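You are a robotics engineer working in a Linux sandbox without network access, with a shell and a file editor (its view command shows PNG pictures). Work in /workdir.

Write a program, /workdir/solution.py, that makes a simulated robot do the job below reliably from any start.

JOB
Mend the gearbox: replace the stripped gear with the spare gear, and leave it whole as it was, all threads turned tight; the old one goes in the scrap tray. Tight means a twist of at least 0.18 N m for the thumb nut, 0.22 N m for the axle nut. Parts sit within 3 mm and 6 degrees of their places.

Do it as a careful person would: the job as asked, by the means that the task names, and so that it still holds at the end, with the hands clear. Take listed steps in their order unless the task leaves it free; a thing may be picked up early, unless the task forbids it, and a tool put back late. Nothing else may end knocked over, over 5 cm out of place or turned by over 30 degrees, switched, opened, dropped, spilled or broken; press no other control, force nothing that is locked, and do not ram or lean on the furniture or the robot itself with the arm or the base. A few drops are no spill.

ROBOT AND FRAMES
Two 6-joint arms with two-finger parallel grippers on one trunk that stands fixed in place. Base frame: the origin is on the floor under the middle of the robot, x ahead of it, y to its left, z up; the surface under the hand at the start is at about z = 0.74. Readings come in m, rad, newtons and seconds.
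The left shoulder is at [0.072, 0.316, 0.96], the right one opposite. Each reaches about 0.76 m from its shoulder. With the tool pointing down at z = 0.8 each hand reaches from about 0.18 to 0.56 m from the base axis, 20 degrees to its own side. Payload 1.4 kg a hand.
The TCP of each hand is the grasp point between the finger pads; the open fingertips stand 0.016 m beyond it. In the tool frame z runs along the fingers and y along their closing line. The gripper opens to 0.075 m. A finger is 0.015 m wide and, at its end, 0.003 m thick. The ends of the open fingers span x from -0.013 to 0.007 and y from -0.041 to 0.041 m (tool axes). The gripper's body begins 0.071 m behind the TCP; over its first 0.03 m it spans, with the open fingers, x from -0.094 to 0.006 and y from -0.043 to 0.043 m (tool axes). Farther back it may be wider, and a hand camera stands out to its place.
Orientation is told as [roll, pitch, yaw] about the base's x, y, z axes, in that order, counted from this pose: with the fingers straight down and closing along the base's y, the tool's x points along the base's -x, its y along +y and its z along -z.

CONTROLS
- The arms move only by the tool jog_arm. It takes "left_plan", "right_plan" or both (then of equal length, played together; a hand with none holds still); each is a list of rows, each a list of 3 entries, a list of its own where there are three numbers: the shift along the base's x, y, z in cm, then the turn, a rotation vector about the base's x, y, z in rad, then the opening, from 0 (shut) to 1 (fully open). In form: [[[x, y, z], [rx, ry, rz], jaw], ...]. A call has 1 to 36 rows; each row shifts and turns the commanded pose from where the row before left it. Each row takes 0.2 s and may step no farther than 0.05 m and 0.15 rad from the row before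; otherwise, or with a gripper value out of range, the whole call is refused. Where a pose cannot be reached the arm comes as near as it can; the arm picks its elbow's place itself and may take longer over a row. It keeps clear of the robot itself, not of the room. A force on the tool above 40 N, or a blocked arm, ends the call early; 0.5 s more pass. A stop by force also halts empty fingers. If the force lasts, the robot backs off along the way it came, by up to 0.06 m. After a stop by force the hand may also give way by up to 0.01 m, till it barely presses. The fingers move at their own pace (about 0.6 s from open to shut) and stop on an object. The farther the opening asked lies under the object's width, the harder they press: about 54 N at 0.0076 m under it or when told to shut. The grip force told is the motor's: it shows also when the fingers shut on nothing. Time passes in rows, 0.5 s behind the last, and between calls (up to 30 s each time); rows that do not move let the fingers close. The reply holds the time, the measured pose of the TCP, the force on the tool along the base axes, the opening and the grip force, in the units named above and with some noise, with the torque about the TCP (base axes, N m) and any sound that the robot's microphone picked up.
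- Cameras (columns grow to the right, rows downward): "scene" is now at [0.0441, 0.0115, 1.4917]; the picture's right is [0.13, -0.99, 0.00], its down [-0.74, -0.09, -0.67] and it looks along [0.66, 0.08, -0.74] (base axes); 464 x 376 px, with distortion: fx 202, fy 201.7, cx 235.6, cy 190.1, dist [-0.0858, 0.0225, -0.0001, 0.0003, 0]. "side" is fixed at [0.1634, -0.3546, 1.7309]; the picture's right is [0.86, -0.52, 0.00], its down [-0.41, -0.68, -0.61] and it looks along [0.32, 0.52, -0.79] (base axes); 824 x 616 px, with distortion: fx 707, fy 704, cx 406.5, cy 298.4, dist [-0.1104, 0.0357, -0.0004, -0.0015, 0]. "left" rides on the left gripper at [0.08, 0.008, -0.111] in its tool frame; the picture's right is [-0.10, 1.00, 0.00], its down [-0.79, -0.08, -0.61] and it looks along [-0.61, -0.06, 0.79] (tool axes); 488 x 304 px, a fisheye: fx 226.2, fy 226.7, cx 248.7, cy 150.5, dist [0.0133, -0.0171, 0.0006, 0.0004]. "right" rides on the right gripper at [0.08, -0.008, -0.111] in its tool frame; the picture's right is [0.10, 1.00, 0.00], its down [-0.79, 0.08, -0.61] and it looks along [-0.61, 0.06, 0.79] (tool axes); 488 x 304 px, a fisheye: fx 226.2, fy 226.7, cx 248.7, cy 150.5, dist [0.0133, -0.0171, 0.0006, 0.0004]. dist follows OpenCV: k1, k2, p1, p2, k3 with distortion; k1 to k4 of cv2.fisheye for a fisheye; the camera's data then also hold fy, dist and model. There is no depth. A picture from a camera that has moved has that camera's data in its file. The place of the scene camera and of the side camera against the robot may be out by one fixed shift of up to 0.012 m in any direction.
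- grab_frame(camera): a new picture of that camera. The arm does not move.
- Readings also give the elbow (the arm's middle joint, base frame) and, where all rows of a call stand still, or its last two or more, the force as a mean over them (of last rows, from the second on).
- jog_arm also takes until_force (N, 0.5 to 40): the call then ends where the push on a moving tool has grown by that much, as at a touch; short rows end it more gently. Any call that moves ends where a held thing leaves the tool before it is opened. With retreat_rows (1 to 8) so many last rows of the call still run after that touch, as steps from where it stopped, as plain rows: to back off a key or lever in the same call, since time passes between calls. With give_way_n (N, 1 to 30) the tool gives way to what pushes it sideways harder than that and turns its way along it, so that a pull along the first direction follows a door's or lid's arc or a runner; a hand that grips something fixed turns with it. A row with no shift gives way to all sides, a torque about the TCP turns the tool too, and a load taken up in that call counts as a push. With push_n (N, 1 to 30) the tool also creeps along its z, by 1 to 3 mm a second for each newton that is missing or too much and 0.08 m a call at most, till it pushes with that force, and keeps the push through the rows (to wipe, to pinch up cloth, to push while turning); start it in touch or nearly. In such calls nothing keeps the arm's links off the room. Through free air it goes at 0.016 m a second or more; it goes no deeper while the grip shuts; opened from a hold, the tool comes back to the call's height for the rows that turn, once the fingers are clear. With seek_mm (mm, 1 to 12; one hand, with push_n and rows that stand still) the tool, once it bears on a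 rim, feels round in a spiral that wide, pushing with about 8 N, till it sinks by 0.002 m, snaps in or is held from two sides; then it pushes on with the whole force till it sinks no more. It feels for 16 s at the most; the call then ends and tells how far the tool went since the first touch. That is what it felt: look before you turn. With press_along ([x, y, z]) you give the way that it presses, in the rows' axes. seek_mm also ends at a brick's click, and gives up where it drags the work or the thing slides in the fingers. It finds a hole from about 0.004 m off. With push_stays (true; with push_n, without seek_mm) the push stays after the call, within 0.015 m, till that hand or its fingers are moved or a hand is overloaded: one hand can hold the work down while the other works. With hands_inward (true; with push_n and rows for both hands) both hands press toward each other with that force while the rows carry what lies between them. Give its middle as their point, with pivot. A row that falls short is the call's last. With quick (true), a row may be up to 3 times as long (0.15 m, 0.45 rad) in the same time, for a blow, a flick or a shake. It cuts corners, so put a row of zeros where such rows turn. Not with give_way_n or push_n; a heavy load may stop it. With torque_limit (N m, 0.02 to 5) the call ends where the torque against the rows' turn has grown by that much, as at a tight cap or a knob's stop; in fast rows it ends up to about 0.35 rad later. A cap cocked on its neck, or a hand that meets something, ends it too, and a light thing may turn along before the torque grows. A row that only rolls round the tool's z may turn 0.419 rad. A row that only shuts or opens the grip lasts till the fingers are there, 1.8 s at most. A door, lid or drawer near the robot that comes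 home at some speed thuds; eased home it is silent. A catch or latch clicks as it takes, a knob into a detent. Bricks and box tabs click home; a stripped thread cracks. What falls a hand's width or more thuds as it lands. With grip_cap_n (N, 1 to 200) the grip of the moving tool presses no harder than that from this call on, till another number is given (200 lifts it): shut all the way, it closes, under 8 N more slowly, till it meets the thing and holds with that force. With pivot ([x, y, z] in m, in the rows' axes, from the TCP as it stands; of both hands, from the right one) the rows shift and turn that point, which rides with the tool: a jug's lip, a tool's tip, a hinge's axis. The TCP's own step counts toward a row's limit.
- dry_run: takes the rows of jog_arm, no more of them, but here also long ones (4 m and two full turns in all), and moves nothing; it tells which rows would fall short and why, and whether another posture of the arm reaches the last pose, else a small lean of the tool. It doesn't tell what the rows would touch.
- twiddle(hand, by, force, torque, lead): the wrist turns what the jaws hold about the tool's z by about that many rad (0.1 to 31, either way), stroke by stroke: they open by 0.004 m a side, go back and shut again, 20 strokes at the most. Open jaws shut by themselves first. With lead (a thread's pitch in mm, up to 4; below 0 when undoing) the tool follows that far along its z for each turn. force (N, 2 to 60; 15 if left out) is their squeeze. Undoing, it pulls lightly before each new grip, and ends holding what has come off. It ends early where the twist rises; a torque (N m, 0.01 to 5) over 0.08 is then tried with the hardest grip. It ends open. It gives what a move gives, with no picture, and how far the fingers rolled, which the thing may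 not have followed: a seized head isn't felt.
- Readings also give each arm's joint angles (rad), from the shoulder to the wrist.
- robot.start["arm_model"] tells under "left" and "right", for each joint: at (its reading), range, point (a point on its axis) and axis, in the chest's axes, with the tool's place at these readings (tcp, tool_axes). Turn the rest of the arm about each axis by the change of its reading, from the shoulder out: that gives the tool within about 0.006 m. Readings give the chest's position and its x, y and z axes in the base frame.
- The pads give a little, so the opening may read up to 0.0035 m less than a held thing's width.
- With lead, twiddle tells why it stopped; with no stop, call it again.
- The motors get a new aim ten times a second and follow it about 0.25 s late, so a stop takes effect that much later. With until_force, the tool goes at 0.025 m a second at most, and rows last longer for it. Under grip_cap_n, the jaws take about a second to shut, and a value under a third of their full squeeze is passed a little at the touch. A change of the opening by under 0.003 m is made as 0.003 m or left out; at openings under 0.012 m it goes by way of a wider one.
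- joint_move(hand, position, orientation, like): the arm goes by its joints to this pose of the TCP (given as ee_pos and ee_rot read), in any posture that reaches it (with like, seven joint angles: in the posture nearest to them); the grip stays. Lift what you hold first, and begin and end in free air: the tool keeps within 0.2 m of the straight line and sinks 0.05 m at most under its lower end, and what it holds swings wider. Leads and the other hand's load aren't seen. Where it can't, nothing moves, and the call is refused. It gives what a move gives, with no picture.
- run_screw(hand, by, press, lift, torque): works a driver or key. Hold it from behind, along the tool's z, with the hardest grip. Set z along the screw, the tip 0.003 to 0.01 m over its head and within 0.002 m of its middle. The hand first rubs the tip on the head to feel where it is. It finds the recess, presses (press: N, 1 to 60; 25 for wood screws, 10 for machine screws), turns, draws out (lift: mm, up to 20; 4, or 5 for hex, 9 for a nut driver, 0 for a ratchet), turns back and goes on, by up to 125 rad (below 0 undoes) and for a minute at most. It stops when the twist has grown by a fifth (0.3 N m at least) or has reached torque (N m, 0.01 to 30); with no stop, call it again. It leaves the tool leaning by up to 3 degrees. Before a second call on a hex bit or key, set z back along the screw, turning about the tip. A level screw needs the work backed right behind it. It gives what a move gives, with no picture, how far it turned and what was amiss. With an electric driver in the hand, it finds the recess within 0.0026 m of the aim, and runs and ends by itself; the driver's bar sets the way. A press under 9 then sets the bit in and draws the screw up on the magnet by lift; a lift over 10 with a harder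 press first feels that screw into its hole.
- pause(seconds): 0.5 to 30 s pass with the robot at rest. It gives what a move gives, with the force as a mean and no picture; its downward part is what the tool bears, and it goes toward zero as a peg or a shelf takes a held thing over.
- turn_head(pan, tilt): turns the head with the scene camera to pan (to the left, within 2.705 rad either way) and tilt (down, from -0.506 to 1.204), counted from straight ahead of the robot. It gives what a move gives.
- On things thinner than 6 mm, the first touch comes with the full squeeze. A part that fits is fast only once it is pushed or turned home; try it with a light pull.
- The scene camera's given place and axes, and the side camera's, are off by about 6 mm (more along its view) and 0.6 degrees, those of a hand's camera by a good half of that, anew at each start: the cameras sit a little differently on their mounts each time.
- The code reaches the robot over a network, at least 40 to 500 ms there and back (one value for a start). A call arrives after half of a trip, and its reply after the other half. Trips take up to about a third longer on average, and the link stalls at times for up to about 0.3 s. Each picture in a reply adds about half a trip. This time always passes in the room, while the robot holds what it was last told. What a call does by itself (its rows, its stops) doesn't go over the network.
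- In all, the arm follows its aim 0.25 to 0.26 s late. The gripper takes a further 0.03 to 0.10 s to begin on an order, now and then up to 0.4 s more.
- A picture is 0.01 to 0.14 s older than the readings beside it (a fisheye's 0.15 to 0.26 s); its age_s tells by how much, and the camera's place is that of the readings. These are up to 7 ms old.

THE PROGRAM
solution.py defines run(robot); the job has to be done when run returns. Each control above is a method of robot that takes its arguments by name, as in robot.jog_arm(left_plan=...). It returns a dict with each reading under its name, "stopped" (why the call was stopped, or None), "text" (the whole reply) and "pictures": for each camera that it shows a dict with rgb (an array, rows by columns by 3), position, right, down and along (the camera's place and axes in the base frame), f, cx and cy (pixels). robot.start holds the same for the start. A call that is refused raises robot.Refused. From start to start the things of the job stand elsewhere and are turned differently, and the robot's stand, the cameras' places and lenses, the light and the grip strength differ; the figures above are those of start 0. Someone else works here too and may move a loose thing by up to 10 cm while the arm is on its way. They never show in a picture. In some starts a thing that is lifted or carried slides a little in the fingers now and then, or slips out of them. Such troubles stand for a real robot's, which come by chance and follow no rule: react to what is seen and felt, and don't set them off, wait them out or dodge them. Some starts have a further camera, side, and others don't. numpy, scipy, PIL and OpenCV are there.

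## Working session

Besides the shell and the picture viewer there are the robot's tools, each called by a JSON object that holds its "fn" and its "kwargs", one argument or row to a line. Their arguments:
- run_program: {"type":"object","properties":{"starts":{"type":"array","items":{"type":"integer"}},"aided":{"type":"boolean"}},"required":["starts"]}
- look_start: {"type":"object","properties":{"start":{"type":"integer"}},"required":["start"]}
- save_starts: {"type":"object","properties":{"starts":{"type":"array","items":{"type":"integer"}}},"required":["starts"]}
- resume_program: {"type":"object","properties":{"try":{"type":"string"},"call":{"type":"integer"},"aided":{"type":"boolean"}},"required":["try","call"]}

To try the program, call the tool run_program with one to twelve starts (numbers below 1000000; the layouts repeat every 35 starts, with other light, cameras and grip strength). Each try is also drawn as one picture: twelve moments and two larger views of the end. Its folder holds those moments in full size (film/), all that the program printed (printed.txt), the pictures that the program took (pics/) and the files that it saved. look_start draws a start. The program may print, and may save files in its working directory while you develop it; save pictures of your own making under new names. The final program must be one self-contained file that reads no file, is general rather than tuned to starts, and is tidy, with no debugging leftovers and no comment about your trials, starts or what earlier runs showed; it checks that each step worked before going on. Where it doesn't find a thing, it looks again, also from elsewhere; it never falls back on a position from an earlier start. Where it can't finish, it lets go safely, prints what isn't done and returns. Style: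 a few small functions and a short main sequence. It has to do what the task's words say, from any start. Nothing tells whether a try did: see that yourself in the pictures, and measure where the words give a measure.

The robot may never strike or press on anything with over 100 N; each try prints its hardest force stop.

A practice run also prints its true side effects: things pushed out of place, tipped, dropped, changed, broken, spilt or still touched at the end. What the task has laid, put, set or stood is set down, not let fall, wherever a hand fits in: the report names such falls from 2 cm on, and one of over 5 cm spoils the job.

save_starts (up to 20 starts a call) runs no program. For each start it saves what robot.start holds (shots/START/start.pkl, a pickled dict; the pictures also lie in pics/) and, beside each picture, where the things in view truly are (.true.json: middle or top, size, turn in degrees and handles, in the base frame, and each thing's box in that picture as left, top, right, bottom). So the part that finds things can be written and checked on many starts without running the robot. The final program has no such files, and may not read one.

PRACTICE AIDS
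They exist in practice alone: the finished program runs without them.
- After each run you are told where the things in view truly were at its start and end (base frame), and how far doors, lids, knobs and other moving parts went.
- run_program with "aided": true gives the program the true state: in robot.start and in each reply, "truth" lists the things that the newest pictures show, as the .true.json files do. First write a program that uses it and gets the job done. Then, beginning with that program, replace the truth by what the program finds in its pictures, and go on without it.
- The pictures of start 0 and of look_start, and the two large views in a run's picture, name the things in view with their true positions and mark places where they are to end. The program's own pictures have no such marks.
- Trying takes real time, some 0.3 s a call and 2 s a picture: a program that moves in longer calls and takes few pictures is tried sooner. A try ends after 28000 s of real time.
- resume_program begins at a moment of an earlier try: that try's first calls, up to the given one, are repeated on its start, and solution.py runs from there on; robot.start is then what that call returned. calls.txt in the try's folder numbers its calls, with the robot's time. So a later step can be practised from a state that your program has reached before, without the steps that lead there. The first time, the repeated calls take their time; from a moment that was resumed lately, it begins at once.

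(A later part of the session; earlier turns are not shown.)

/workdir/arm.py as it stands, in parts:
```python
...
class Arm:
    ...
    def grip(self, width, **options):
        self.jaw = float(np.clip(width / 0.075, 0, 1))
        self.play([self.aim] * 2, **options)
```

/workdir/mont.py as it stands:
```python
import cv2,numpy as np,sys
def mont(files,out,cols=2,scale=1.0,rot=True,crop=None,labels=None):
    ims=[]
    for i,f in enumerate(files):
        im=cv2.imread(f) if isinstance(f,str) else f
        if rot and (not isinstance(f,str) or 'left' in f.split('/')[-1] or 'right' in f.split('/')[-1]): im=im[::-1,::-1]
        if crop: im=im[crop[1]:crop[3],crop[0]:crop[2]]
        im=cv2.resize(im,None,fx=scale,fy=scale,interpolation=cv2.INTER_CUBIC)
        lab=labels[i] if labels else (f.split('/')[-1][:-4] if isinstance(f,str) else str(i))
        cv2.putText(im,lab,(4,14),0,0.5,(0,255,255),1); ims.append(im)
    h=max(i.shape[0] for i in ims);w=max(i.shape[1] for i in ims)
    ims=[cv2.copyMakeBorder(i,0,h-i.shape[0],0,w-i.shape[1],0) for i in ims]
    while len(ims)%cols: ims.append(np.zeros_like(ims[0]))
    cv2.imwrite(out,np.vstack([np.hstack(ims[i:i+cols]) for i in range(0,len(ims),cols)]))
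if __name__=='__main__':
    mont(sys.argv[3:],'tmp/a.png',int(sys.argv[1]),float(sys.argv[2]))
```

View /workdir/tmp/a.png

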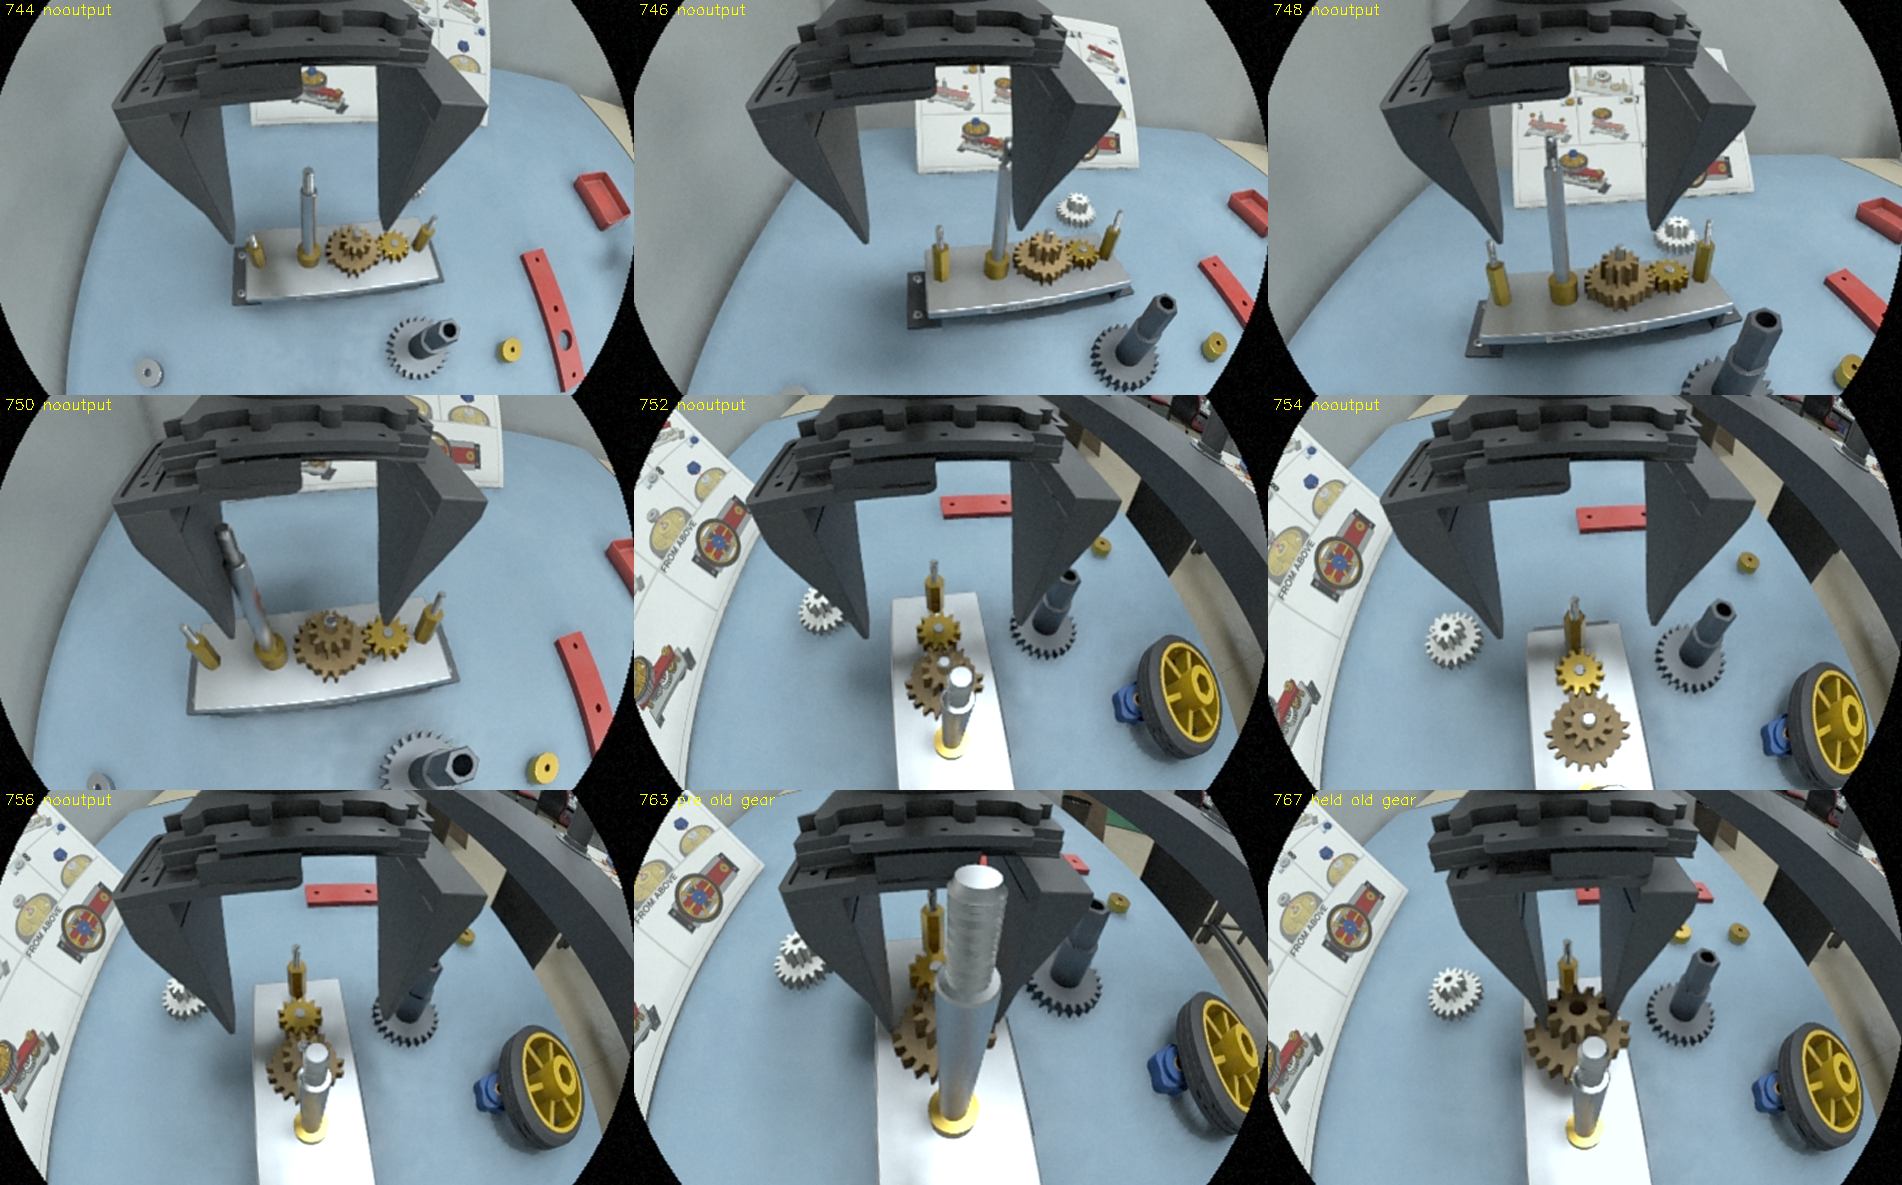

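```bash
cd /workdir; python - <<'E'
import pickle,glob
from arm import *
np.set_printoptions(precision=1,suppress=True,linewidth=200)
for f in sorted(glob.glob('runs/*/state_*.pkl'))[-8:]:
    s=pickle.load(open(f,'rb'));a=s['arm'];print(f,a.error*1e3,a.reading[:3,3]*1e3)
log,views=pickle.load(open('runs/017_start0/log.pkl','rb'))
print(log[5][3]['text'])
print(log[5][3].keys())
print({k:(v if k!='rgb' else 0) for k,v in views[0]['pic'].items()})
print(views[0]['truth'][:2])
st=pickle.load(open('shots/0/start.pkl','rb'));print(st.keys());print(st['arm_model']['left'])
E
cat tools_list2.py; python tools_list2.py
```

```text
runs/014_start0/state_478.pkl [  1.1  -0.7   0.9  21.9 -28.9 -24.4] [479.7 236.7 845.1]
runs/015_start0/state_522.pkl [ -0.8  -0.2   1.1  27.6 -22.4 -22.9] [506.2 401.9 867.5]
runs/015_start0/state_621.pkl [ -2.1  -1.8  -0.1  26.8 -27.4 -19.7] [304.5 150.  922.2]
runs/016_start0/state_651.pkl [  3.1   2.    2.9  11.9 -23.7 -18. ] [504.2 315.1 908.3]
runs/016_start0/state_705.pkl [ -1.8  -0.9   1.7  22.5 -10.8 -19.7] [505.  351.6 921.8]
runs/017_start0/state_719.pkl [ -0.2  -3.1   1.3  26.3 -11.2 -19.3] [506.5 352.9 940.8]
runs/017_start0/state_767.pkl [  1.5  -2.4   1.7  19.8 -25.3 -21.5] [505.6 305.7 847.7]
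runs/017_start0/state_840.pkl [  0.8   1.   -0.4  20.8 -13.9 -14.7] [558.7 197.8 870.6]
time_s: 1763.6
left_ee_pos: [0.5086, 0.3539, 0.8518]
left_ee_rot: [0.012, 0.026, 1.595]
left_wrist_force: [-0.8, 0.0, 0.3]
left_torque: [0.0, 0.02, -0.02]
left_width: 0.0437
left_gripper_force: 0.1
left_joint angles: [-0.223, 0.829, 0.0, 1.171, 1.161, 1.546, 1.372]
left_elbow: [0.2691, 0.3478, 1.1382]
right_ee_pos: [0.3763, -0.1043, 0.831]
right_ee_rot: [0.047, -0.958, 1.522]
right_wrist_force: [0.1, 0.5, 0.4]
right_torque: [-0.04, -0.03, -0.02]
right_width: 0.075
right_gripper_force: 0.1
right_joint angles: [0.26, 0.391, 0.0, 2.169, 0.243, 0.654, -1.119]
right_elbow: [0.177, -0.2691, 1.204]
chest position: [0.0002, -0.0, 0.96]
chest axes: [[1.0, 0.0, 0.0], [0.0, 1.0, 0.0], [0.0, 0.0, 1.0]]
head pan, tilt: [0.127, 0.836]
dict_keys(['stopped', 'text', 'time_s', 'left_ee_pos', 'left_ee_rot', 'left_wrist_force', 'left_torque', 'left_width', 'left_gripper_force', 'left_joint angles', 'left_elbow', 'right_ee_pos', 'right_ee_rot', 'right_wrist_force', 'right_torque', 'right_width', 'right_gripper_force', 'right_joint angles', 'right_elbow', 'chest position', 'chest axes', 'head pan, tilt', 'truth'])
{'position': array([0.5, 0.3, 1. ]), 'right': array([-1. ,  0.1,  0. ]), 'down': array([0.1, 0.8, 0.6]), 'along': array([ 0. ,  0.6, -0.8]), 'f': 226.2, 'cx': 248.7, 'cy': 150.5, 'fy': 226.7, 'dist': array([ 0., -0.,  0.,  0.]), 'model': 'fisheye', 'age_s': 0.21, 'rgb': 0}
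[{'name': 'spare gear', 'centre': [0.614, 0.213, 0.754], 'size': [0.054, 0.054, 0.029], 'yaw': -5.0, 'tilt': 0, 'foot_top_z': [0.74, 0.769]}, {'name': 'output gear', 'centre': [0.507, 0.35, 0.827], 'size': [0.064, 0.064, 0.078], 'yaw': -90.0, 'tilt': 0, 'foot_top_z': [0.788, 0.866]}]
dict_keys(['stopped', 'text', 'time_s', 'left_ee_pos', 'left_ee_rot', 'left_wrist_force', 'left_torque', 'left_width', 'left_gripper_force', 'left_joint angles', 'left_elbow', 'right_ee_pos', 'right_ee_rot', 'right_wrist_force', 'right_torque', 'right_width', 'right_gripper_force', 'right_joint angles', 'right_elbow', 'chest position', 'chest axes', 'head pan, tilt', 'pictures', 'arm_model'])
{'at': [-0.91368, 0.14818, 0.00017, 2.07712, 0.95208, 1.56923, -0.89588], 'range': [[-2.58309, 3.01942], [-1.53589, 2.05949], [0.0, 0.0], [0.03491, 3.05433], [-1.53589, 1.53589], [0.03491, 3.10669], [-2.05949, 2.05949]], 'point': [[0.06, 0.3, -0.0409], [0.0722, 0.3158, 0.0], [0.0722, 0.3158, 0.0], [0.0961, 0.3467, 0.2611], [0.2371, 0.5295, 0.1596], [0.2596, 0.5587, 0.0842], [0.2347, 0.5264, 0.0503]], 'axis': [[0.0, 0.0, -1.0], [-0.7917, 0.6109, 0.0], [0.0, 0.0, 0.0], [-0.7917, 0.6109, 0.0], [-0.7917, 0.6109, 0.0], [0.6105, 0.7912, -0.0358], [0.0207, 0.0293, 0.9994]], 'slides': [False, False, False, False, False, False, False], 'tcp': [0.1881, 0.5218, -0.0797], 'tool_axes': [[-0.9996, -0.0174, 0.0212], [-0.018, 0.9994, -0.0289], [-0.0207, -0.0293, -0.9994]]}
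import pickle,json,glob,numpy as np
for s in range(35):
    d=pickle.load(open(f'shots/{s}/start.pkl','rb'))
    th={}
    for f in glob.glob(f'shots/{s}/pics/*.true.json'):
        for t in json.load(open(f))['things']:
            if 'centre' in t: th[t['name']]=t
    g=lambda n:(th[n]['centre'][:2],th[n]['yaw']) if n in th else None
    print(s,'ax',g('axle nut'),'z',th['axle nut']['centre'][2],'spare',g('spare gear'),'tray',g('scrap tray'),'leaf',g('leaflet'),'L',d['left_ee_pos'][:2],'R',d['right_ee_pos'][:2],[n for n in th if n not in('axle nut','spare gear','scrap tray','leaflet','bearing bridge','drive wheel','output gear','spacer','stripped gear','thumb nut')], list(d['pictures']),np.round(d['pictures']['scene']['position'],2))
0 ax ([0.507, 0.35], -90.0) z 0.891 spare ([0.614, 0.213], -5.0) tray ([0.54, -0.203], -88.0) leaf None L [0.1881, 0.5218] R [0.3991, -0.3048] [] ['scene', 'right', 'left', 'side'] [0.04 0.01 1.49]
1 ax ([0.457, 0.35], -90.0) z 0.891 spare ([0.388, 0.234], -78.0) tray ([0.618, -0.167], -106.0) leaf None L [0.1741, 0.531] R [0.4004, -0.2981] [] ['scene', 'right', 'left', 'side'] [0.04 0.01 1.48]
2 ax ([0.457, 0.35], -90.0) z 0.891 spare ([0.601, 0.185], -179.0) tray ([0.584, -0.185], -65.0) leaf None L [0.1837, 0.5253] R [0.398, -0.3019] [] ['scene', 'right', 'left', 'side'] [0.03 0.02 1.47]
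3 ax ([0.457, 0.4], -90.0) z 0.891 spare ([0.459, 0.18], -82.0) tray ([0.589, -0.101], -124.0) leaf None L [0.1617, 0.5346] R [0.3993, -0.2966] [] ['scene', 'right', 'left', 'side'] [0.03 0.02 1.48]
4 ax ([0.507, 0.25], -90.0) z 0.891 spare ([0.633, 0.081], -140.0) tray ([0.625, -0.177], -107.0) leaf None L [0.3995, 0.2956] R [0.3976, -0.3005] [] ['scene', 'right', 'left', 'side'] [0.04 0.02 1.49]
5 ax ([0.457, 0.35], -90.0) z 0.891 spare ([0.443, 0.128], -30.0) tray ([0.598, -0.053], -88.0) leaf None L [0.1742, 0.5297] R [0.3994, -0.2979] [] ['scene', 'right', 'left', 'side'] [0.02 0.   1.46]
6 ax ([0.457, 0.25], -90.0) z 0.891 spare ([0.334, 0.198], 144.0) tray ([0.474, -0.041], 86.0) leaf ([0.774, -0.044], -70.0) L [0.4014, 0.2989] R [0.3976, -0.2982] [] ['scene', 'right', 'left', 'side'] [0.02 0.02 1.47]
7 ax ([0.457, 0.35], -90.0) z 0.891 spare ([0.474, 0.105], 133.0) tray None leaf None L [0.168, 0.5326] R [0.3989, -0.3021] [] ['scene', 'right', 'left', 'side'] [0.05 0.01 1.5 ]
8 ax ([0.507, 0.25], -90.0) z 0.891 spare ([0.619, 0.119], 88.0) tray ([0.628, -0.15], -106.0) leaf None L [0.3997, 0.3002] R [0.399, -0.299] [] ['scene', 'right', 'left', 'side'] [0.03 0.03 1.48]
9 ax ([0.507, 0.15], -90.0) z 0.891 spare ([0.685, 0.093], 82.0) tray ([0.491, -0.151], -175.0) leaf None L [0.3997, 0.2962] R [0.3991, -0.3005] [] ['scene', 'right', 'left', 'side'] [ 0.04 -0.01  1.48]
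10 ax ([0.457, 0.35], -90.0) z 0.891 spare ([0.532, 0.148], -83.0) tray ([0.55, -0.09], -61.0) leaf None L [0.1765, 0.5288] R [0.4003, -0.2976] [] ['scene', 'right', 'left', 'side'] [0.05 0.03 1.5 ]
11 ax ([0.507, 0.25], -90.0) z 0.891 spare ([0.403, 0.156], -5.0) tray ([0.603, -0.067], -38.0) leaf None L [0.3999, 0.2974] R [0.3984, -0.2966] [] ['scene', 'right', 'left', 'side'] [0.04 0.01 1.49]
12 ax ([0.457, 0.3], -90.0) z 0.891 spare ([0.625, 0.154], 139.0) tray ([0.513, -0.202], -80.0) leaf ([0.847, 0.231], -89.0) L [0.3987, 0.3039] R [0.3981, -0.3018] [] ['scene', 'right', 'left', 'side'] [0.04 0.02 1.49]
13 ax ([0.507, 0.25], -90.0) z 0.891 spare ([0.616, 0.068], 104.0) tray ([0.505, -0.188], -108.0) leaf None L [0.3983, 0.3007] R [0.398, -0.3028] [] ['scene', 'right', 'left', 'side'] [0.02 0.02 1.47]
14 ax ([0.457, 0.3], -90.0) z 0.891 spare ([0.555, 0.181], -102.0) tray ([0.567, -0.194], -58.0) leaf ([0.743, 0.24], -79.0) L [0.4003, 0.296] R [0.3991, -0.3044] [] ['scene', 'right', 'left', 'side'] [0.02 0.02 1.47]
15 ax ([0.457, 0.25], -90.0) z 0.891 spare ([0.599, 0.049], 1.0) tray ([0.48, -0.238], -60.0) leaf None L [0.3988, 0.3051] R [0.4002, -0.3061] [] ['scene', 'right', 'left', 'side'] [0.03 0.01 1.48]
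16 ax ([0.507, 0.3], -90.0) z 0.891 spare ([0.516, -0.016], 25.0) tray ([0.539, -0.163], -122.0) leaf None L [0.3996, 0.3023] R [0.3888, -0.3026] [] ['scene', 'right', 'left', 'side'] [0.04 0.02 1.49]
17 ax ([0.457, 0.25], -90.0) z 0.891 spare ([0.339, 0.182], -68.0) tray ([0.557, -0.217], -91.0) leaf ([0.78, 0.182], -99.0) L [0.4004, 0.3018] R [0.3993, -0.3018] [] ['scene', 'right', 'left', 'side'] [0.03 0.01 1.48]
18 ax ([0.507, 0.35], -90.0) z 0.891 spare ([0.595, 0.124], 154.0) tray ([0.689, -0.165], -105.0) leaf None L [0.1941, 0.5205] R [0.4003, -0.296] [] ['scene', 'right', 'left', 'side'] [0.03 0.01 1.48]
19 ax ([0.457, 0.3], -90.0) z 0.891 spare ([0.539, 0.047], -142.0) tray ([0.491, -0.196], -66.0) leaf ([0.788, 0.234], -90.0) L [0.3989, 0.297] R [0.3988, -0.2941] [] ['scene', 'right', 'left', 'side'] [0.05 0.01 1.5 ]
20 ax ([0.507, 0.3], -90.0) z 0.891 spare ([0.4, 0.271], -35.0) tray ([0.652, -0.146], -122.0) leaf ([0.827, 0.182], -83.0) L [0.4004, 0.3038] R [0.3985, -0.3048] [] ['scene', 'right', 'left', 'side'] [ 0.03 -0.01  1.48]
21 ax ([0.457, 0.35], -90.0) z 0.891 spare ([0.631, 0.232], 122.0) tray ([0.607, 0.019], -154.0) leaf None L [0.1685, 0.5337] R [0.3983, -0.3017] [] ['scene', 'right', 'left', 'side'] [0.05 0.03 1.5 ]
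22 ax ([0.507, 0.3], -90.0) z 0.891 spare ([0.628, 0.185], 32.0) tray ([0.615, -0.064], -5.0) leaf None L [0.3987, 0.2997] R [0.3998, -0.3025] [] ['scene', 'right', 'left', 'side'] [0.03 0.01 1.48]
23 ax ([0.507, 0.25], -90.0) z 0.891 spare ([0.619, 0.079], 50.0) tray ([0.605, -0.082], 47.0) leaf None L [0.3987, 0.2985] R [0.3937, -0.2987] [] ['scene', 'right', 'left', 'side'] [0.04 0.   1.49]
24 ax ([0.507, 0.25], -90.0) z 0.891 spare ([0.582, 0.112], -63.0) tray ([0.52, -0.306], -84.0) leaf None L [0.3997, 0.3021] R [0.3993, -0.3026] [] ['scene', 'right', 'left', 'side'] [ 0.04 -0.01  1.48]
25 ax ([0.457, 0.35], -90.0) z 0.891 spare ([0.546, 0.277], -91.0) tray ([0.483, -0.12], -109.0) leaf None L [0.1683, 0.5321] R [0.3999, -0.2948] [] ['scene', 'right', 'left', 'side'] [0.03 0.01 1.48]
26 ax ([0.507, 0.25], -90.0) z 0.891 spare ([0.617, 0.124], 61.0) tray ([0.722, -0.186], -76.0) leaf ([0.828, 0.192], -99.0) L [0.3982, 0.3045] R [0.3944, -0.3006] [] ['scene', 'right', 'left', 'side'] [0.05 0.01 1.51]
27 ax ([0.507, 0.25], -90.0) z 0.891 spare ([0.369, 0.21], -133.0) tray ([0.56, -0.273], -85.0) leaf ([0.803, 0.115], -77.0) L [0.396, 0.2973] R [0.3983, -0.3018] [] ['scene', 'right', 'left', 'side'] [ 0.03 -0.    1.48]
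28 ax ([0.507, 0.25], -90.0) z 0.891 spare ([0.632, 0.095], 170.0) tray ([0.645, -0.184], -73.0) leaf None L [0.3983, 0.2992] R [0.399, -0.307] [] ['scene', 'right', 'left', 'side'] [0.04 0.01 1.48]
29 ax ([0.507, 0.25], -90.0) z 0.891 spare ([0.602, 0.059], 27.0) tray ([0.496, -0.277], -73.0) leaf None L [0.3925, 0.3024] R [0.3997, -0.303] [] ['scene', 'right', 'left', 'side'] [ 0.04 -0.02  1.49]
30 ax ([0.457, 0.3], -90.0) z 0.891 spare ([0.453, 0.061], -51.0) tray ([0.58, -0.1], -77.0) leaf ([0.803, 0.128], -90.0) L [0.3981, 0.3008] R [0.3987, -0.3025] [] ['scene', 'right', 'left', 'side'] [0.03 0.01 1.47]
31 ax ([0.457, 0.35], -90.0) z 0.891 spare ([0.363, 0.174], 175.0) tray ([0.55, -0.023], -94.0) leaf None L [0.165, 0.5345] R [0.3998, -0.2986] [] ['scene', 'right', 'left', 'side'] [0.03 0.03 1.48]
32 ax ([0.507, 0.3], -90.0) z 0.891 spare ([0.429, 0.14], 107.0) tray ([0.539, -0.161], -72.0) leaf ([0.831, 0.231], -80.0) L [0.3977, 0.2961] R [0.3991, -0.297] [] ['scene', 'right', 'left', 'side'] [0.03 0.   1.48]
33 ax ([0.457, 0.3], -90.0) z 0.891 spare ([0.544, 0.337], 65.0) tray ([0.668, -0.217], -87.0) leaf ([0.779, 0.17], -99.0) L [0.3982, 0.3072] R [0.3982, -0.3024] [] ['scene', 'right', 'left', 'side'] [0.03 0.   1.48]
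34 ax ([0.457, 0.3], -90.0) z 0.891 spare ([0.639, 0.26], 93.0) tray ([0.546, -0.186], -85.0) leaf None L [0.3996, 0.3073] R [0.398, -0.3031] [] ['scene', 'right', 'left', 'side'] [0.05 0.01 1.49]
```

```bash
cd /workdir; python fitfinger.py 2>&1 | head -12; mkdir -p old2; cp vis.py arm.py dev.py model1.py parts.py old2/
```

```text
left [  80.5     7.78 -110.54] [-496.57 -547.3  1601.66]
right [  80.65   -7.99 -111.52] [-533.48 -483.52 1415.53]
0 3.077736151498832 {'xf': 7.78, 'ztip': 12.95, 'ytip': 1.75, 'yk': 6.38, 'zk': -12.68, 'yo': 22.81, 'zo': -52.53, 'xb0': -7.64, 'xb1': -46.12, 'zb': -63.12}
1 0.5282498243524083 {'xf': 7.53, 'ztip': 13.32, 'ytip': 2.14, 'yk': 6.83, 'zk': -13.0, 'yo': 23.1, 'zo': -52.18, 'xb0': -8.07, 'xb1': -45.24, 'zb': -63.33}
2 0.38184753151688705 {'xf': 7.43, 'ztip': 13.51, 'ytip': 2.25, 'yk': 6.89, 'zk': -12.87, 'yo': 23.17, 'zo': -52.11, 'xb0': -7.95, 'xb1': -45.23, 'zb': -63.55}
3 0.3276334711717094 {'xf': 7.42, 'ztip': 13.39, 'ytip': 2.29, 'yk': 6.94, 'zk': -13.02, 'yo': 23.15, 'zo': -52.13, 'xb0': -7.47, 'xb1': -45.5, 'zb': -63.76}
4 0.30397441665695374 {'xf': 7.45, 'ztip': 13.31, 'ytip': 2.27, 'yk': 6.95, 'zk': -13.11, 'yo': 23.12, 'zo': -52.16, 'xb0': -7.28, 'xb1': -45.58, 'zb': -63.94}
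5 0.29819188487656806 {'xf': 7.48, 'ztip': 13.26, 'ytip': 2.26, 'yk': 6.93, 'zk': -13.16, 'yo': 23.09, 'zo': -52.17, 'xb0': -7.25, 'xb1': -45.62, 'zb': -64.11}
[-0.   -0.29  0.   -2.16  2.64 -1.53] [2.59 1.85 2.74 7.48 3.46 5.74]
[-2.73  0.12  0.18  5.73  5.41  5.21]
[[ -2.73   0.12   0.18   5.73   5.41   5.21]
 [  2.77   0.46  -2.99  -9.29   3.09  -5.6 ]
```

```bash
cd /workdir; mkdir -p src; cat > src/vis.py <<'E'
import cv2
import numpy as np
from scipy.spatial.transform import Rotation as Rot


# ---------------------------------------------------------------- poses

def rotation(vector):
    return cv2.Rodrigues(np.asarray(vector, float))[0]


def rotvec(R):
    return Rot.from_matrix(R).as_rotvec()


def pose(p=(0, 0, 0), R=np.eye(3)):
    T = np.eye(4)
    T[:3, :3], T[:3, 3] = R, p
    return T


def upright(p=(0, 0, 0), yaw=0.0):
    return pose(p, rotation([0, 0, yaw]))


def yaw_of(T):
    return np.arctan2(-T[0, 1], T[1, 1])


def apply(T, X):
    return X @ T[:3, :3].T + T[:3, 3]


def inv(T):
    return np.linalg.inv(T)


def norm(v):
    return np.linalg.norm(v, axis=-1)


def unit(v):
    return v / norm(v)[..., None]


def twist(d, pivot):
    """The motion that shifts pivot by d[:3] and turns about it by d[3:]."""
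    R = rotation(d[3:])
    return pose(pivot + d[:3] - R @ pivot, R)


def moved(T, d):
    return pose(T[:3, 3] + d[:3], rotation(d[3:]) @ T[:3, :3])


def difference(A, B):
    """The shift and turn that lead from pose B to pose A."""
    return np.r_[A[:3, 3] - B[:3, 3], rotvec(A[:3, :3] @ B[:3, :3].T)]


def raised(T, dz):
    return pose([0, 0, dz]) @ T


def wrapped(angle, period=2 * np.pi):
    return (angle + period / 2) % period - period / 2


def ramp(x, low, high):
    return np.clip((x - low) / (high - low), 0, 1)


# ---------------------------------------------------------------- pictures

TABLE_Z = 0.74
TABLE_RGB = np.array([105., 135., 155.])
TABLE, RED, YELLOW, BLUE, BLACK, METAL, WHITE, BROWN, BRASS, ANY = range(10)


def sample(image, uv):
    uv = uv.astype(np.float32)
    return cv2.remap(image, uv[..., 0], uv[..., 1], cv2.INTER_LINEAR, borderMode=cv2.BORDER_REPLICATE)


def table_colour(raw):
    px = cv2.GaussianBlur(raw, (0, 0), 2).reshape(-1, 3) + 1
    blue = np.log(px[:, 2] / px[:, 0])
    lit = px[:, 1] > 0.6 * np.percentile(px[:, 1], 75)
    top = np.percentile(blue[lit], 85)
    return np.median(px[lit & (np.abs(blue - top) < 0.08)], 0)


def likeness(rgb):
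    """How well each pixel fits each material, from 0 to 1."""
    r, g, b = np.log(np.moveaxis(np.maximum(rgb, 0), -1, 0) + 6)
    light, cool = np.exp(g), b - r
    red = ramp(r - g, 0.25, 0.55) * ramp(g - b, 0.7, 0.4)
    yellow = ramp(g - b, 0.3, 0.65) * ramp(r - g, 0.75, 0.5)
    blue = ramp(cool, 0.52, 0.75)
    table = ramp(cool, 0.12, 0.27) * ramp(cool, 0.68, 0.52) * ramp(light, 30, 60)
    plain = (1 - red) * (1 - yellow) * (1 - blue)
    black = ramp(light, 100, 65) * plain
    white = ramp(light, 40, 110) * ramp(cool, 0.3, 0.17) * plain
    brown = ramp(-cool, 0.1, 0.35) * (1 - red)
    brass = np.maximum(ramp(-cool, 0.05, 0.4) * ramp(r - g, 0.9, 0.55), 0.3 * black)
    return np.stack([table, red, yellow, blue, black, 0.3 + 0.7 * plain, white, brown, brass, np.ones_like(r)], -1)


class View:
    """A picture, balanced on the table's colour, with its camera at pose T. free marks the usable pixels."""

    def __init__(self, pic):
        R = np.array([pic['right'], pic['down'], pic['along']]).T
        self.T = pose(pic['position'], Rot.from_matrix(R).as_matrix())
        self.f, self.c = np.array([pic['f'], pic.get('fy', pic['f'])]), np.array([pic['cx'], pic['cy']])
        self.fisheye = pic.get('model') == 'fisheye'
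        self.k = np.asarray(pic['dist'], float)[:4 if self.fisheye else 2]
        raw = pic['rgb'].astype(np.float32)
        self.size = np.array(raw.shape[1::-1])
        self.rgb = cv2.GaussianBlur((raw * (TABLE_RGB / table_colour(raw))).astype(np.float32), (0, 0), 0.6)
        self.dx, self.dy = (cv2.Scharr(self.rgb, cv2.CV_32F, *order) / 32 for order in ((1, 0), (0, 1)))
        self.likeness = likeness(self.rgb)
        v, u = np.indices(raw.shape[:2])
        lit = (cv2.GaussianBlur(raw.max(2), (0, 0), 2) > 8) | (np.hypot(u - self.c[0], v - self.c[1]) < 0.9 * self.f[0])
        self.free = cv2.erode(lit.astype(np.uint8), np.ones((9, 9), np.uint8))

    def bulge(self, a):
        return 1 + sum(k * np.minimum(a, 1.5) ** (2 * i + 2) for i, k in enumerate(self.k))

    def project(self, X):
        P = (X - self.T[:3, 3]) @ self.T[:3, :3]
        r = np.hypot(P[..., 0], P[..., 1]) + 1e-12
        a = np.arctan2(r, P[..., 2]) if self.fisheye else r / np.maximum(P[..., 2], 1e-3)
        return P[..., :2] * (a * self.bulge(a) / r)[..., None] * self.f + self.c

    def rays(self, uv):
        m = (uv - self.c) / self.f
        a = d = norm(m) + 1e-12
        for _ in range(6):
            a = d / self.bulge(a)
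        a = a if self.fisheye else np.arctan(a)
        return np.concatenate([m * (np.sin(a) / d)[..., None], np.cos(a)[..., None]], -1) @ self.T[:3, :3].T

    def pixels(self, uv):
        ij = np.clip(np.round(uv).astype(int), 0, self.size - 1)
        return ij[..., 1], ij[..., 0]

    def is_free(self, uv):
        return np.all((uv > 2) & (uv < self.size - 3), -1) & (self.free[self.pixels(uv)] > 0)


# ---------------------------------------------------------------- shapes

ANGLES = np.linspace(0, 2 * np.pi, 721)


def polar(radius):
    return np.c_[np.cos(ANGLES), np.sin(ANGLES)] * np.reshape(radius, (-1, 1))


def hexagon(flat):
    return flat / np.cos(wrapped(ANGLES, np.pi / 3))


def toothed(count, root, tip):
    return np.interp(np.abs(wrapped(ANGLES * count / (2 * np.pi), 1)), [0.115, 0.305], [tip, root])


def spaced(line, z, step):
    """Evenly spaced points along a level line at height z."""
    length = np.r_[0, np.cumsum(norm(np.diff(line, axis=0)))]
    even = np.linspace(0, length[-1], max(20, int(length[-1] / step)) + 1)
    return np.c_[np.interp(even, length, line[:, 0]), np.interp(even, length, line[:, 1]), np.full(len(even), z)]


class Solid:
    """An upright box (size: a pair of half widths) or tube (size: its radius, or radii by angle), given in mm.

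    edges names those that show well: top, bottom, sides and the rim of the hole."""

    def __init__(self, material, size, z0, z1, edges='tbs', x=0.0, y=0.0, yaw=0.0, bore=0.0):
        self.material, self.edges, self.T = material, edges, upright([x / 1e3, y / 1e3, 0], yaw)
        self.z, self.bore, self.size = np.array([z0, z1]) / 1e3, bore / 1e3, np.array(size) / 1e3
        self.is_box, self.is_round = self.size.size == 2, self.size.size == 1
        self.outline = self.size * [[1, 1], [-1, 1], [-1, -1], [1, -1], [1, 1]] if self.is_box else polar(self.size)
        self.radius = norm(self.outline).max()
        step = 0.002 if self.is_box or self.is_round else 0.0012
        self.rims = [spaced(self.outline, z, step) for z, key in zip(self.z, 'bt') if key in edges]
        self.rims += [spaced(polar(self.bore), self.z[1], step)] if 'h' in edges else []

    def hit(self, o, d):
        """The distance along each ray from o to this solid, both in the solid's frame."""
        d = np.where(np.abs(d) < 1e-9, 1e-9, d)
        near, far = np.sort((self.z[:, None] - o[2]) / d[:, 2], 0)
        if self.is_box:
            for i in (0, 1):
                a, b = np.sort((np.array([-1, 1])[:, None] * self.size[i] - o[i]) / d[:, i], 0)
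                near, far = np.maximum(near, a), np.minimum(far, b)
        else:
            flat = d[:, 0] ** 2 + d[:, 1] ** 2
            mid = -(d[:, :2] @ o[:2]) / flat
            off = o[:2] @ o[:2] - mid ** 2 * flat
            outer, inner = (np.sqrt(np.maximum(r ** 2 - off, 0) / flat) for r in (self.radius, self.bore))
            near, far = np.maximum(near, mid - outer), np.minimum(far, mid + outer)
            near = np.where(np.abs(near - mid) < inner, mid + inner, near)
        near = np.where((near < far) & (near > 0), near, np.inf)
        if not self.is_box and not self.is_round:
            i = np.flatnonzero(np.isfinite(near))
            t = near[i] + (far[i] - near[i]) * np.linspace(0, 1, 10)[:, None] ** 2
            x, y = o[0] + t * d[i, 0], o[1] + t * d[i, 1]
            inside = np.hypot(x, y) < np.interp(np.arctan2(-y, -x) + np.pi, ANGLES, self.size)
            near[i] = np.where(inside, t, np.inf).min(0)
        return near

    def lines(self, o):
        """Polylines along the edges that may show from o."""
        if 's' not in self.edges:
            return self.rims
        bearing = unit(self.outline - o[:2]) @ [-o[1], o[0]]
        levels = max(4, int(np.ptp(self.z) / 0.002))
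        return self.rims + [np.linspace(np.r_[c, self.z[0]], np.r_[c, self.z[1]], levels)
                            for c in self.outline[[bearing.argmin(), bearing.argmax()]]]


def placed(parts):
    return [(solid, part.T @ solid.T) for part in parts for solid in part.solids]


def cast(parts, origin, rays):
    """The distance to, and the material of, the first solid along each ray."""
    depth, material = np.full(len(rays), np.inf), np.full(len(rays), TABLE)
    for solid, T in placed(parts):
        to = apply(T, np.array([0, 0, solid.z.mean()])) - origin
        close = np.flatnonzero((rays @ to) ** 2 > to @ to - solid.radius ** 2 - np.ptp(solid.z) ** 2 / 4)
        if len(close):
            t = solid.hit((origin - T[:3, 3]) @ T[:3, :3], rays[close] @ T[:3, :3])
            material[close[t < depth[close]]] = solid.material
            depth[close] = np.minimum(depth[close], t)
    return depth, material


# ---------------------------------------------------------------- laying shapes on a picture's edges

def normals(view, X, along):
    """Normals of edge points in the picture, and how many pixels of edge each point stands for."""
    tangent = (view.project(X + 0.05 * along) - view.project(X)) * 20
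    return unit(tangent[:, ::-1] * [-1, 1] + 1e-9), norm(tangent)


def visible_edges(view, parts, others):
    """The parts' edge points that show: places, normals, materials either side, weights and owners."""
    eye = view.T[:3, 3]
    lines = [(i, apply(T, line)) for i, part in enumerate(parts) for solid, T in placed([part])
             for line in solid.lines((eye - T[:3, 3]) @ T[:3, :3])]
    X, along = np.vstack([(l[1:] + l[:-1]) / 2 for _, l in lines]), np.vstack([np.diff(l, axis=0) for _, l in lines])
    owner = np.concatenate([np.full(len(l) - 1, i) for i, l in lines])
    uv, (normal, length) = view.project(X), normals(view, X, along)
    i = np.flatnonzero(view.is_free(uv + 2 * normal) & view.is_free(uv - 2 * normal))
    i = i[cast(parts + others, eye, unit(X[i] - eye))[0] > norm(X[i] - eye) - 0.0012]
    sides = np.array([cast(parts + others, eye, view.rays(uv[i] + s * normal[i]))[1] for s in (-1.8, 1.8)])
    weight = np.minimum(length[i] / 2.5, 1) * np.where(sides[0] == sides[1], 0.4, 1)
    return X[i], normal[i], sides, weight, owner[i]


def find_edges(view, X, normal, sides, reach):
    """The best few edges in the picture across each point: their offsets in pixels, and their scores."""
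    s = np.arange(-reach - 2, reach + 2.1, 0.5)
    grid = view.project(X)[:, None] + s[None, :, None] * normal[:, None]
    dx, dy = sample(view.dx, grid), sample(view.dy, grid)
    across = norm(dx * normal[:, :1, None] + dy * normal[:, 1:, None])
    total = np.sqrt((dx ** 2 + dy ** 2).sum(2)) + 1e-3
    free = view.is_free(grid)
    fit = [view.likeness[(*view.pixels(grid), material[:, None])] * free for material in sides]
    here = across[:, 4:-4]
    score = (here >= across[:, 3:-5]) * (here > across[:, 5:-3]) * ramp(here, 2, 14) * (across / total)[:, 4:-4] ** 4
    score *= (0.05 + fit[0][:, :-8]) * (0.05 + fit[1][:, 8:]) * free[:, 4:-4]
    before, after = across[:, 2:-6], across[:, 6:-2]
    offset = s[4:-4] + np.clip(0.5 * (after - before) / np.maximum(2 * here - before - after, 1e-3), -0.5, 0.5)
    best = np.argsort(-score, 1)[:, :4]
    return np.take_along_axis(offset, best, 1), np.take_along_axis(score, best, 1)


def jacobian(view, X, normal, pivot):
    uv = view.project(X)
    G = np.stack([((view.project(X + 1e-5 * e) - uv) * normal).sum(1) for e in np.eye(3)], 1) / 1e-5
    return np.hstack([G, np.cross(X - pivot, G)])


def match(offset, score, predicted, sigma):
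    """How surely each point has an edge near its predicted offset, and where that is."""
    p = score * np.exp(-0.5 * ((offset - predicted[:, None]) / sigma) ** 2)
    total = p.sum(1) + 1e-12
    return total / (total + 0.1), (p * offset).sum(1) / total


def settle(J, edges, weight, slack, so_far, reach):
    """The step that lays the points on the edges found, trusting ever nearer ones only; and how surely each lies."""
    step = np.zeros(len(slack))
    for sigma in np.repeat(np.geomspace(reach / 2, 0.6, 6), 3):
        sure, target = match(*edges, J @ step, sigma)
        Jw = J.T * sure * weight / (sigma ** 2 + 1)
        step = np.linalg.solve(Jw @ J + np.diag(slack ** -2), Jw @ target - so_far / slack ** 2)
    return step, sure


def align(view, parts, others, pivot, slack, reach=(8, 3, 2), held=None):
    """Move the camera (about pivot) and the parts, each within its slack, till the parts' edges lie on the picture's.

    Notes in each part how much of its edges should show and what share of these was found."""
    slack = np.concatenate([slack] + [part.slack for part in parts]) + 1e-6
    so_far = np.zeros(len(slack))
    for part in parts:
        part.shown = part.found = 0.0
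    for r in reach:
        X, normal, sides, weight, owner = visible_edges(view, parts, others)
        if len(X) < 8:
            return
        J = np.zeros((len(X), 1 + len(parts), 6))
        J[:, 0] = -jacobian(view, X, normal, pivot) * np.array([part is not held for part in parts])[owner, None]
        J[range(len(X)), 1 + owner] = jacobian(view, X, normal, np.array([part.T[:3, 3] for part in parts])[owner])
        step, sure = settle(J.reshape(len(X), -1), find_edges(view, X, normal, sides, r), weight, slack, so_far, r)
        so_far += step
        shake = twist(step[:6], pivot)
        view.T = shake @ view.T
        for i, (part, d) in enumerate(zip(parts, step[6:].reshape(-1, 6))):
            part.T = shake @ moved(part.T, d) if part is held else moved(part.T, d)
            part.shown = weight[owner == i].sum()
            part.found = (sure * weight)[owner == i].sum() / (part.shown + 1)


def agreement(view, part, others):
    """The share of a part's edges that the picture has where the part is thought to be."""
    X, normal, sides, weight, _ = visible_edges(view, [part], others)
    if len(X) < 8:
        return 0.0
    return match(*find_edges(view, X, normal, sides, 2), np.zeros(len(X)), 1.0)[0] @ weight / (weight.sum() + 1)


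def find_turn(view, part, others):
    """Turn a toothed or lobed part about its axis to where it fits the picture best."""
    start, scores = part.T, []
    turns = np.linspace(-0.5, 0.5, int(part.period * part.radius / 0.0015) + 1, endpoint=False) * part.period
    for turn in turns:
        part.T = start @ upright(yaw=turn)
        scores.append(agreement(view, part, others))
    part.T = start @ upright(yaw=turns[np.argmax(scores)])
E
cat > src/parts.py <<'E'
from vis import *


# ---------------------------------------------------------------- the things of the job (sizes in mm)

class Part:
    """A rigid thing. T is its pose, slack how far that may be out, period the turn after which it looks the same.

    seat is its place in the gearbox (y, z, yaw in degrees); grip is how it is held there: the height of the TCP
    over its foot, its width between the fingers, the opening to come with and the hand's yaw in degrees."""

    def __init__(self, name, solids, period=0, seat=(0, 0, 0), grip=(0, 0, 0, 0), clear=0):
        self.name, self.solids, self.period = name, solids, np.radians(period)
        self.seat = upright([0, seat[0] / 1e3, seat[1] / 1e3], np.radians(seat[2]))
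        self.grip_z, self.width, self.opening = np.array(grip[:3]) / 1e3
        self.hand_yaw, self.clear = np.radians(grip[3]), clear / 1e3
        self.radius = max(solid.radius + norm(solid.T[:3, 3]) for solid in solids)
        self.T, self.slack, self.shown, self.found = None, np.zeros(6), 0.0, 0.0


PIN_Y, PINION_Y, STUDS_Y, BRIDGE_Y = -42.9, -83.2, (47.7, -113.0), -32.6


def frame_solids():
    """What never comes off, with the origin on the table under the axle."""
    solids = [Solid(METAL, (36.9, 93.9), 22, 28.9, 't', y=-32.5),
              Solid(BRASS, 10.8, 28.9, 48), Solid(METAL, 5.85, 48, 132.7), Solid(METAL, 3.75, 132.7, 152.4, 'ts'),
              Solid(BRASS, 9, 28.9, 31, 'tb', y=PIN_Y), Solid(METAL, 3.65, 31, 71.1, y=PIN_Y)]
    for foot, leg, screw in ((-131.8, -121, -136.7), (66.3, 56, 71.4)):
        solids += [Solid(BLACK, (34.7, 15), 0, 1.6, 't', y=foot), Solid(BLACK, (34.7, 5), 0, 22, '', y=leg)]
        solids += [Solid(METAL, 3.7, 2, 3, 't', x, screw) for x in (-21.8, 21.8)]
    for y in STUDS_Y:
        solids += [Solid(BRASS, hexagon(6.26), 28.9, 64, y=y, yaw=0.54), Solid(METAL, 2.9, 64, 84, 'ts', y=y)]
    return solids


def gear(name, material):
    return Part(name, [Solid(material, toothed(20, 22.3, 27.3), 0, 11.5, 't'),
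                       Solid(material, toothed(10, 9.55, 14.6), 11.5, 28.7, 'th', bore=4.2)],
                36, (PIN_Y, 32, -90), (32, 27, 48, -54), 71)


def thumb_nut(name, y, hand_yaw):
    return Part(name, [Solid(BRASS, 13.06, 4.7, 15, 'tbsh', bore=3.1), Solid(BRASS, 7, 0, 4.7, '')],
                0, (y, 74, 0), (20, 25, 41, hand_yaw), 84)


def make_parts():
    holes = [Solid(ANY, r, 10, 10.05, 't', y=y - BRIDGE_Y)
             for r, y in ((13.7, 0), (4.9, PIN_Y), (3.3, STUDS_Y[0]), (3.3, STUDS_Y[1]))]
    spokes = [Solid(YELLOW, (2.8, 44.8), 4, 20.4, 't', yaw=k * np.pi / 3) for k in range(3)]
    walls = [Solid(RED, size, 0, 28, 'tb', x, y)
             for s in (-1, 1) for size, x, y in (((2, 46), 63 * s, 0), ((56, 2), 0, 53 * s))]
    parts = [
        Part('frame', frame_solids()),
        Part('pinion', [Solid(BRASS, toothed(12, 12, 16.7), 0, 11.9, 't'), Solid(METAL, 3.6, 11.9, 12.4, 't')],
             30, (PINION_Y, 32, 15)),
        gear('stripped gear', BROWN),
        gear('spare gear', WHITE),
        Part('output gear', [Solid(BLACK, toothed(24, 27, 31.8), 0, 10.6, 't', yaw=np.pi / 24),
                             Solid(BLACK, 12.74, 10.6, 48),
                             Solid(BLACK, hexagon(9.36), 48, 77.1, 'tsh', yaw=np.pi / 2, bore=6.5)],
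             60, (0, 48, 0), (44, 24.5, 45, 90), 152.4),
        Part('bridge', [Solid(RED, (20.9, 94.2), 0.7, 10)] + holes, 0, (BRIDGE_Y, 64, 0), (17, 41, 62, -90), 152.4),
        thumb_nut('near thumb nut', STUDS_Y[1], 0),
        thumb_nut('far thumb nut', STUDS_Y[0], 75),
        Part('wheel', [Solid(YELLOW, 48.9, 0, 24.4, 'th', bore=44.8), Solid(BLACK, 59.85, 6, 20.5, bore=48.9),
                       Solid(YELLOW, 18.8, 0, 36.5, 'ts'), Solid(ANY, hexagon(9.92), 36.5, 36.55, 't', yaw=np.pi / 2)]
             + spokes, 60, (0, 96, 0), (41, 37, 56, 90), 152.4),
        Part('spacer', [Solid(METAL, 14.78, 0, 9, 'tbsh', bore=4.76)], 0, (0, 133.3, 0), (18, 29, 50, 90), 152.4),
        Part('axle nut', [Solid(BLUE, 18 + 1.7 * np.cos(5 * ANGLES), 5.7, 18.7, 'tb'), Solid(BLUE, 10, 0, 5.7, ''),
                          Solid(BRASS, 5.8, 0, 18.75, 'th', bore=4.2)], 72, (0, 142, -18), (19, 36, 58, 75), 152.4),
        Part('tray', [Solid(RED, (64, 54), 0, 4, '')] + walls, 180)]
    return {part.name: part for part in parts}
E
python - <<'E'
import cv2,numpy as np,sys,pickle
sys.path.insert(0,'/workdir')
from mont import mont
ims=[]
import json,glob
for s in (6,21,11,30):
    for cam in('side',):
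        f=f'shots/{s}/pics/000_{cam}.png'
        im=cv2.imread(f);t=[t for t in json.load(open(f[:-4]+'.true.json'))['things'] if t['name']=='scrap tray']
        if t:
            b=t[0]['box'] if 'box' in t[0] else None;print(t[0]); 
            l,tp,r,bt=map(int,b);ims.append(cv2.resize(im[max(tp-15,0):bt+15,max(l-15,0):r+15],None,fx=3,fy=3,interpolation=cv2.INTER_CUBIC))
mont(ims,'tmp/a.png',4,1,rot=False)
E
```

```text
{'name': 'scrap tray', 'top': [0.474, -0.041, 0.744], 'size': [0.116, 0.096], 'yaw': 86.0}Traceback (most recent call last):
  File "<stdin>", line 12, in <module>
TypeError: 'NoneType' object is not iterable
```

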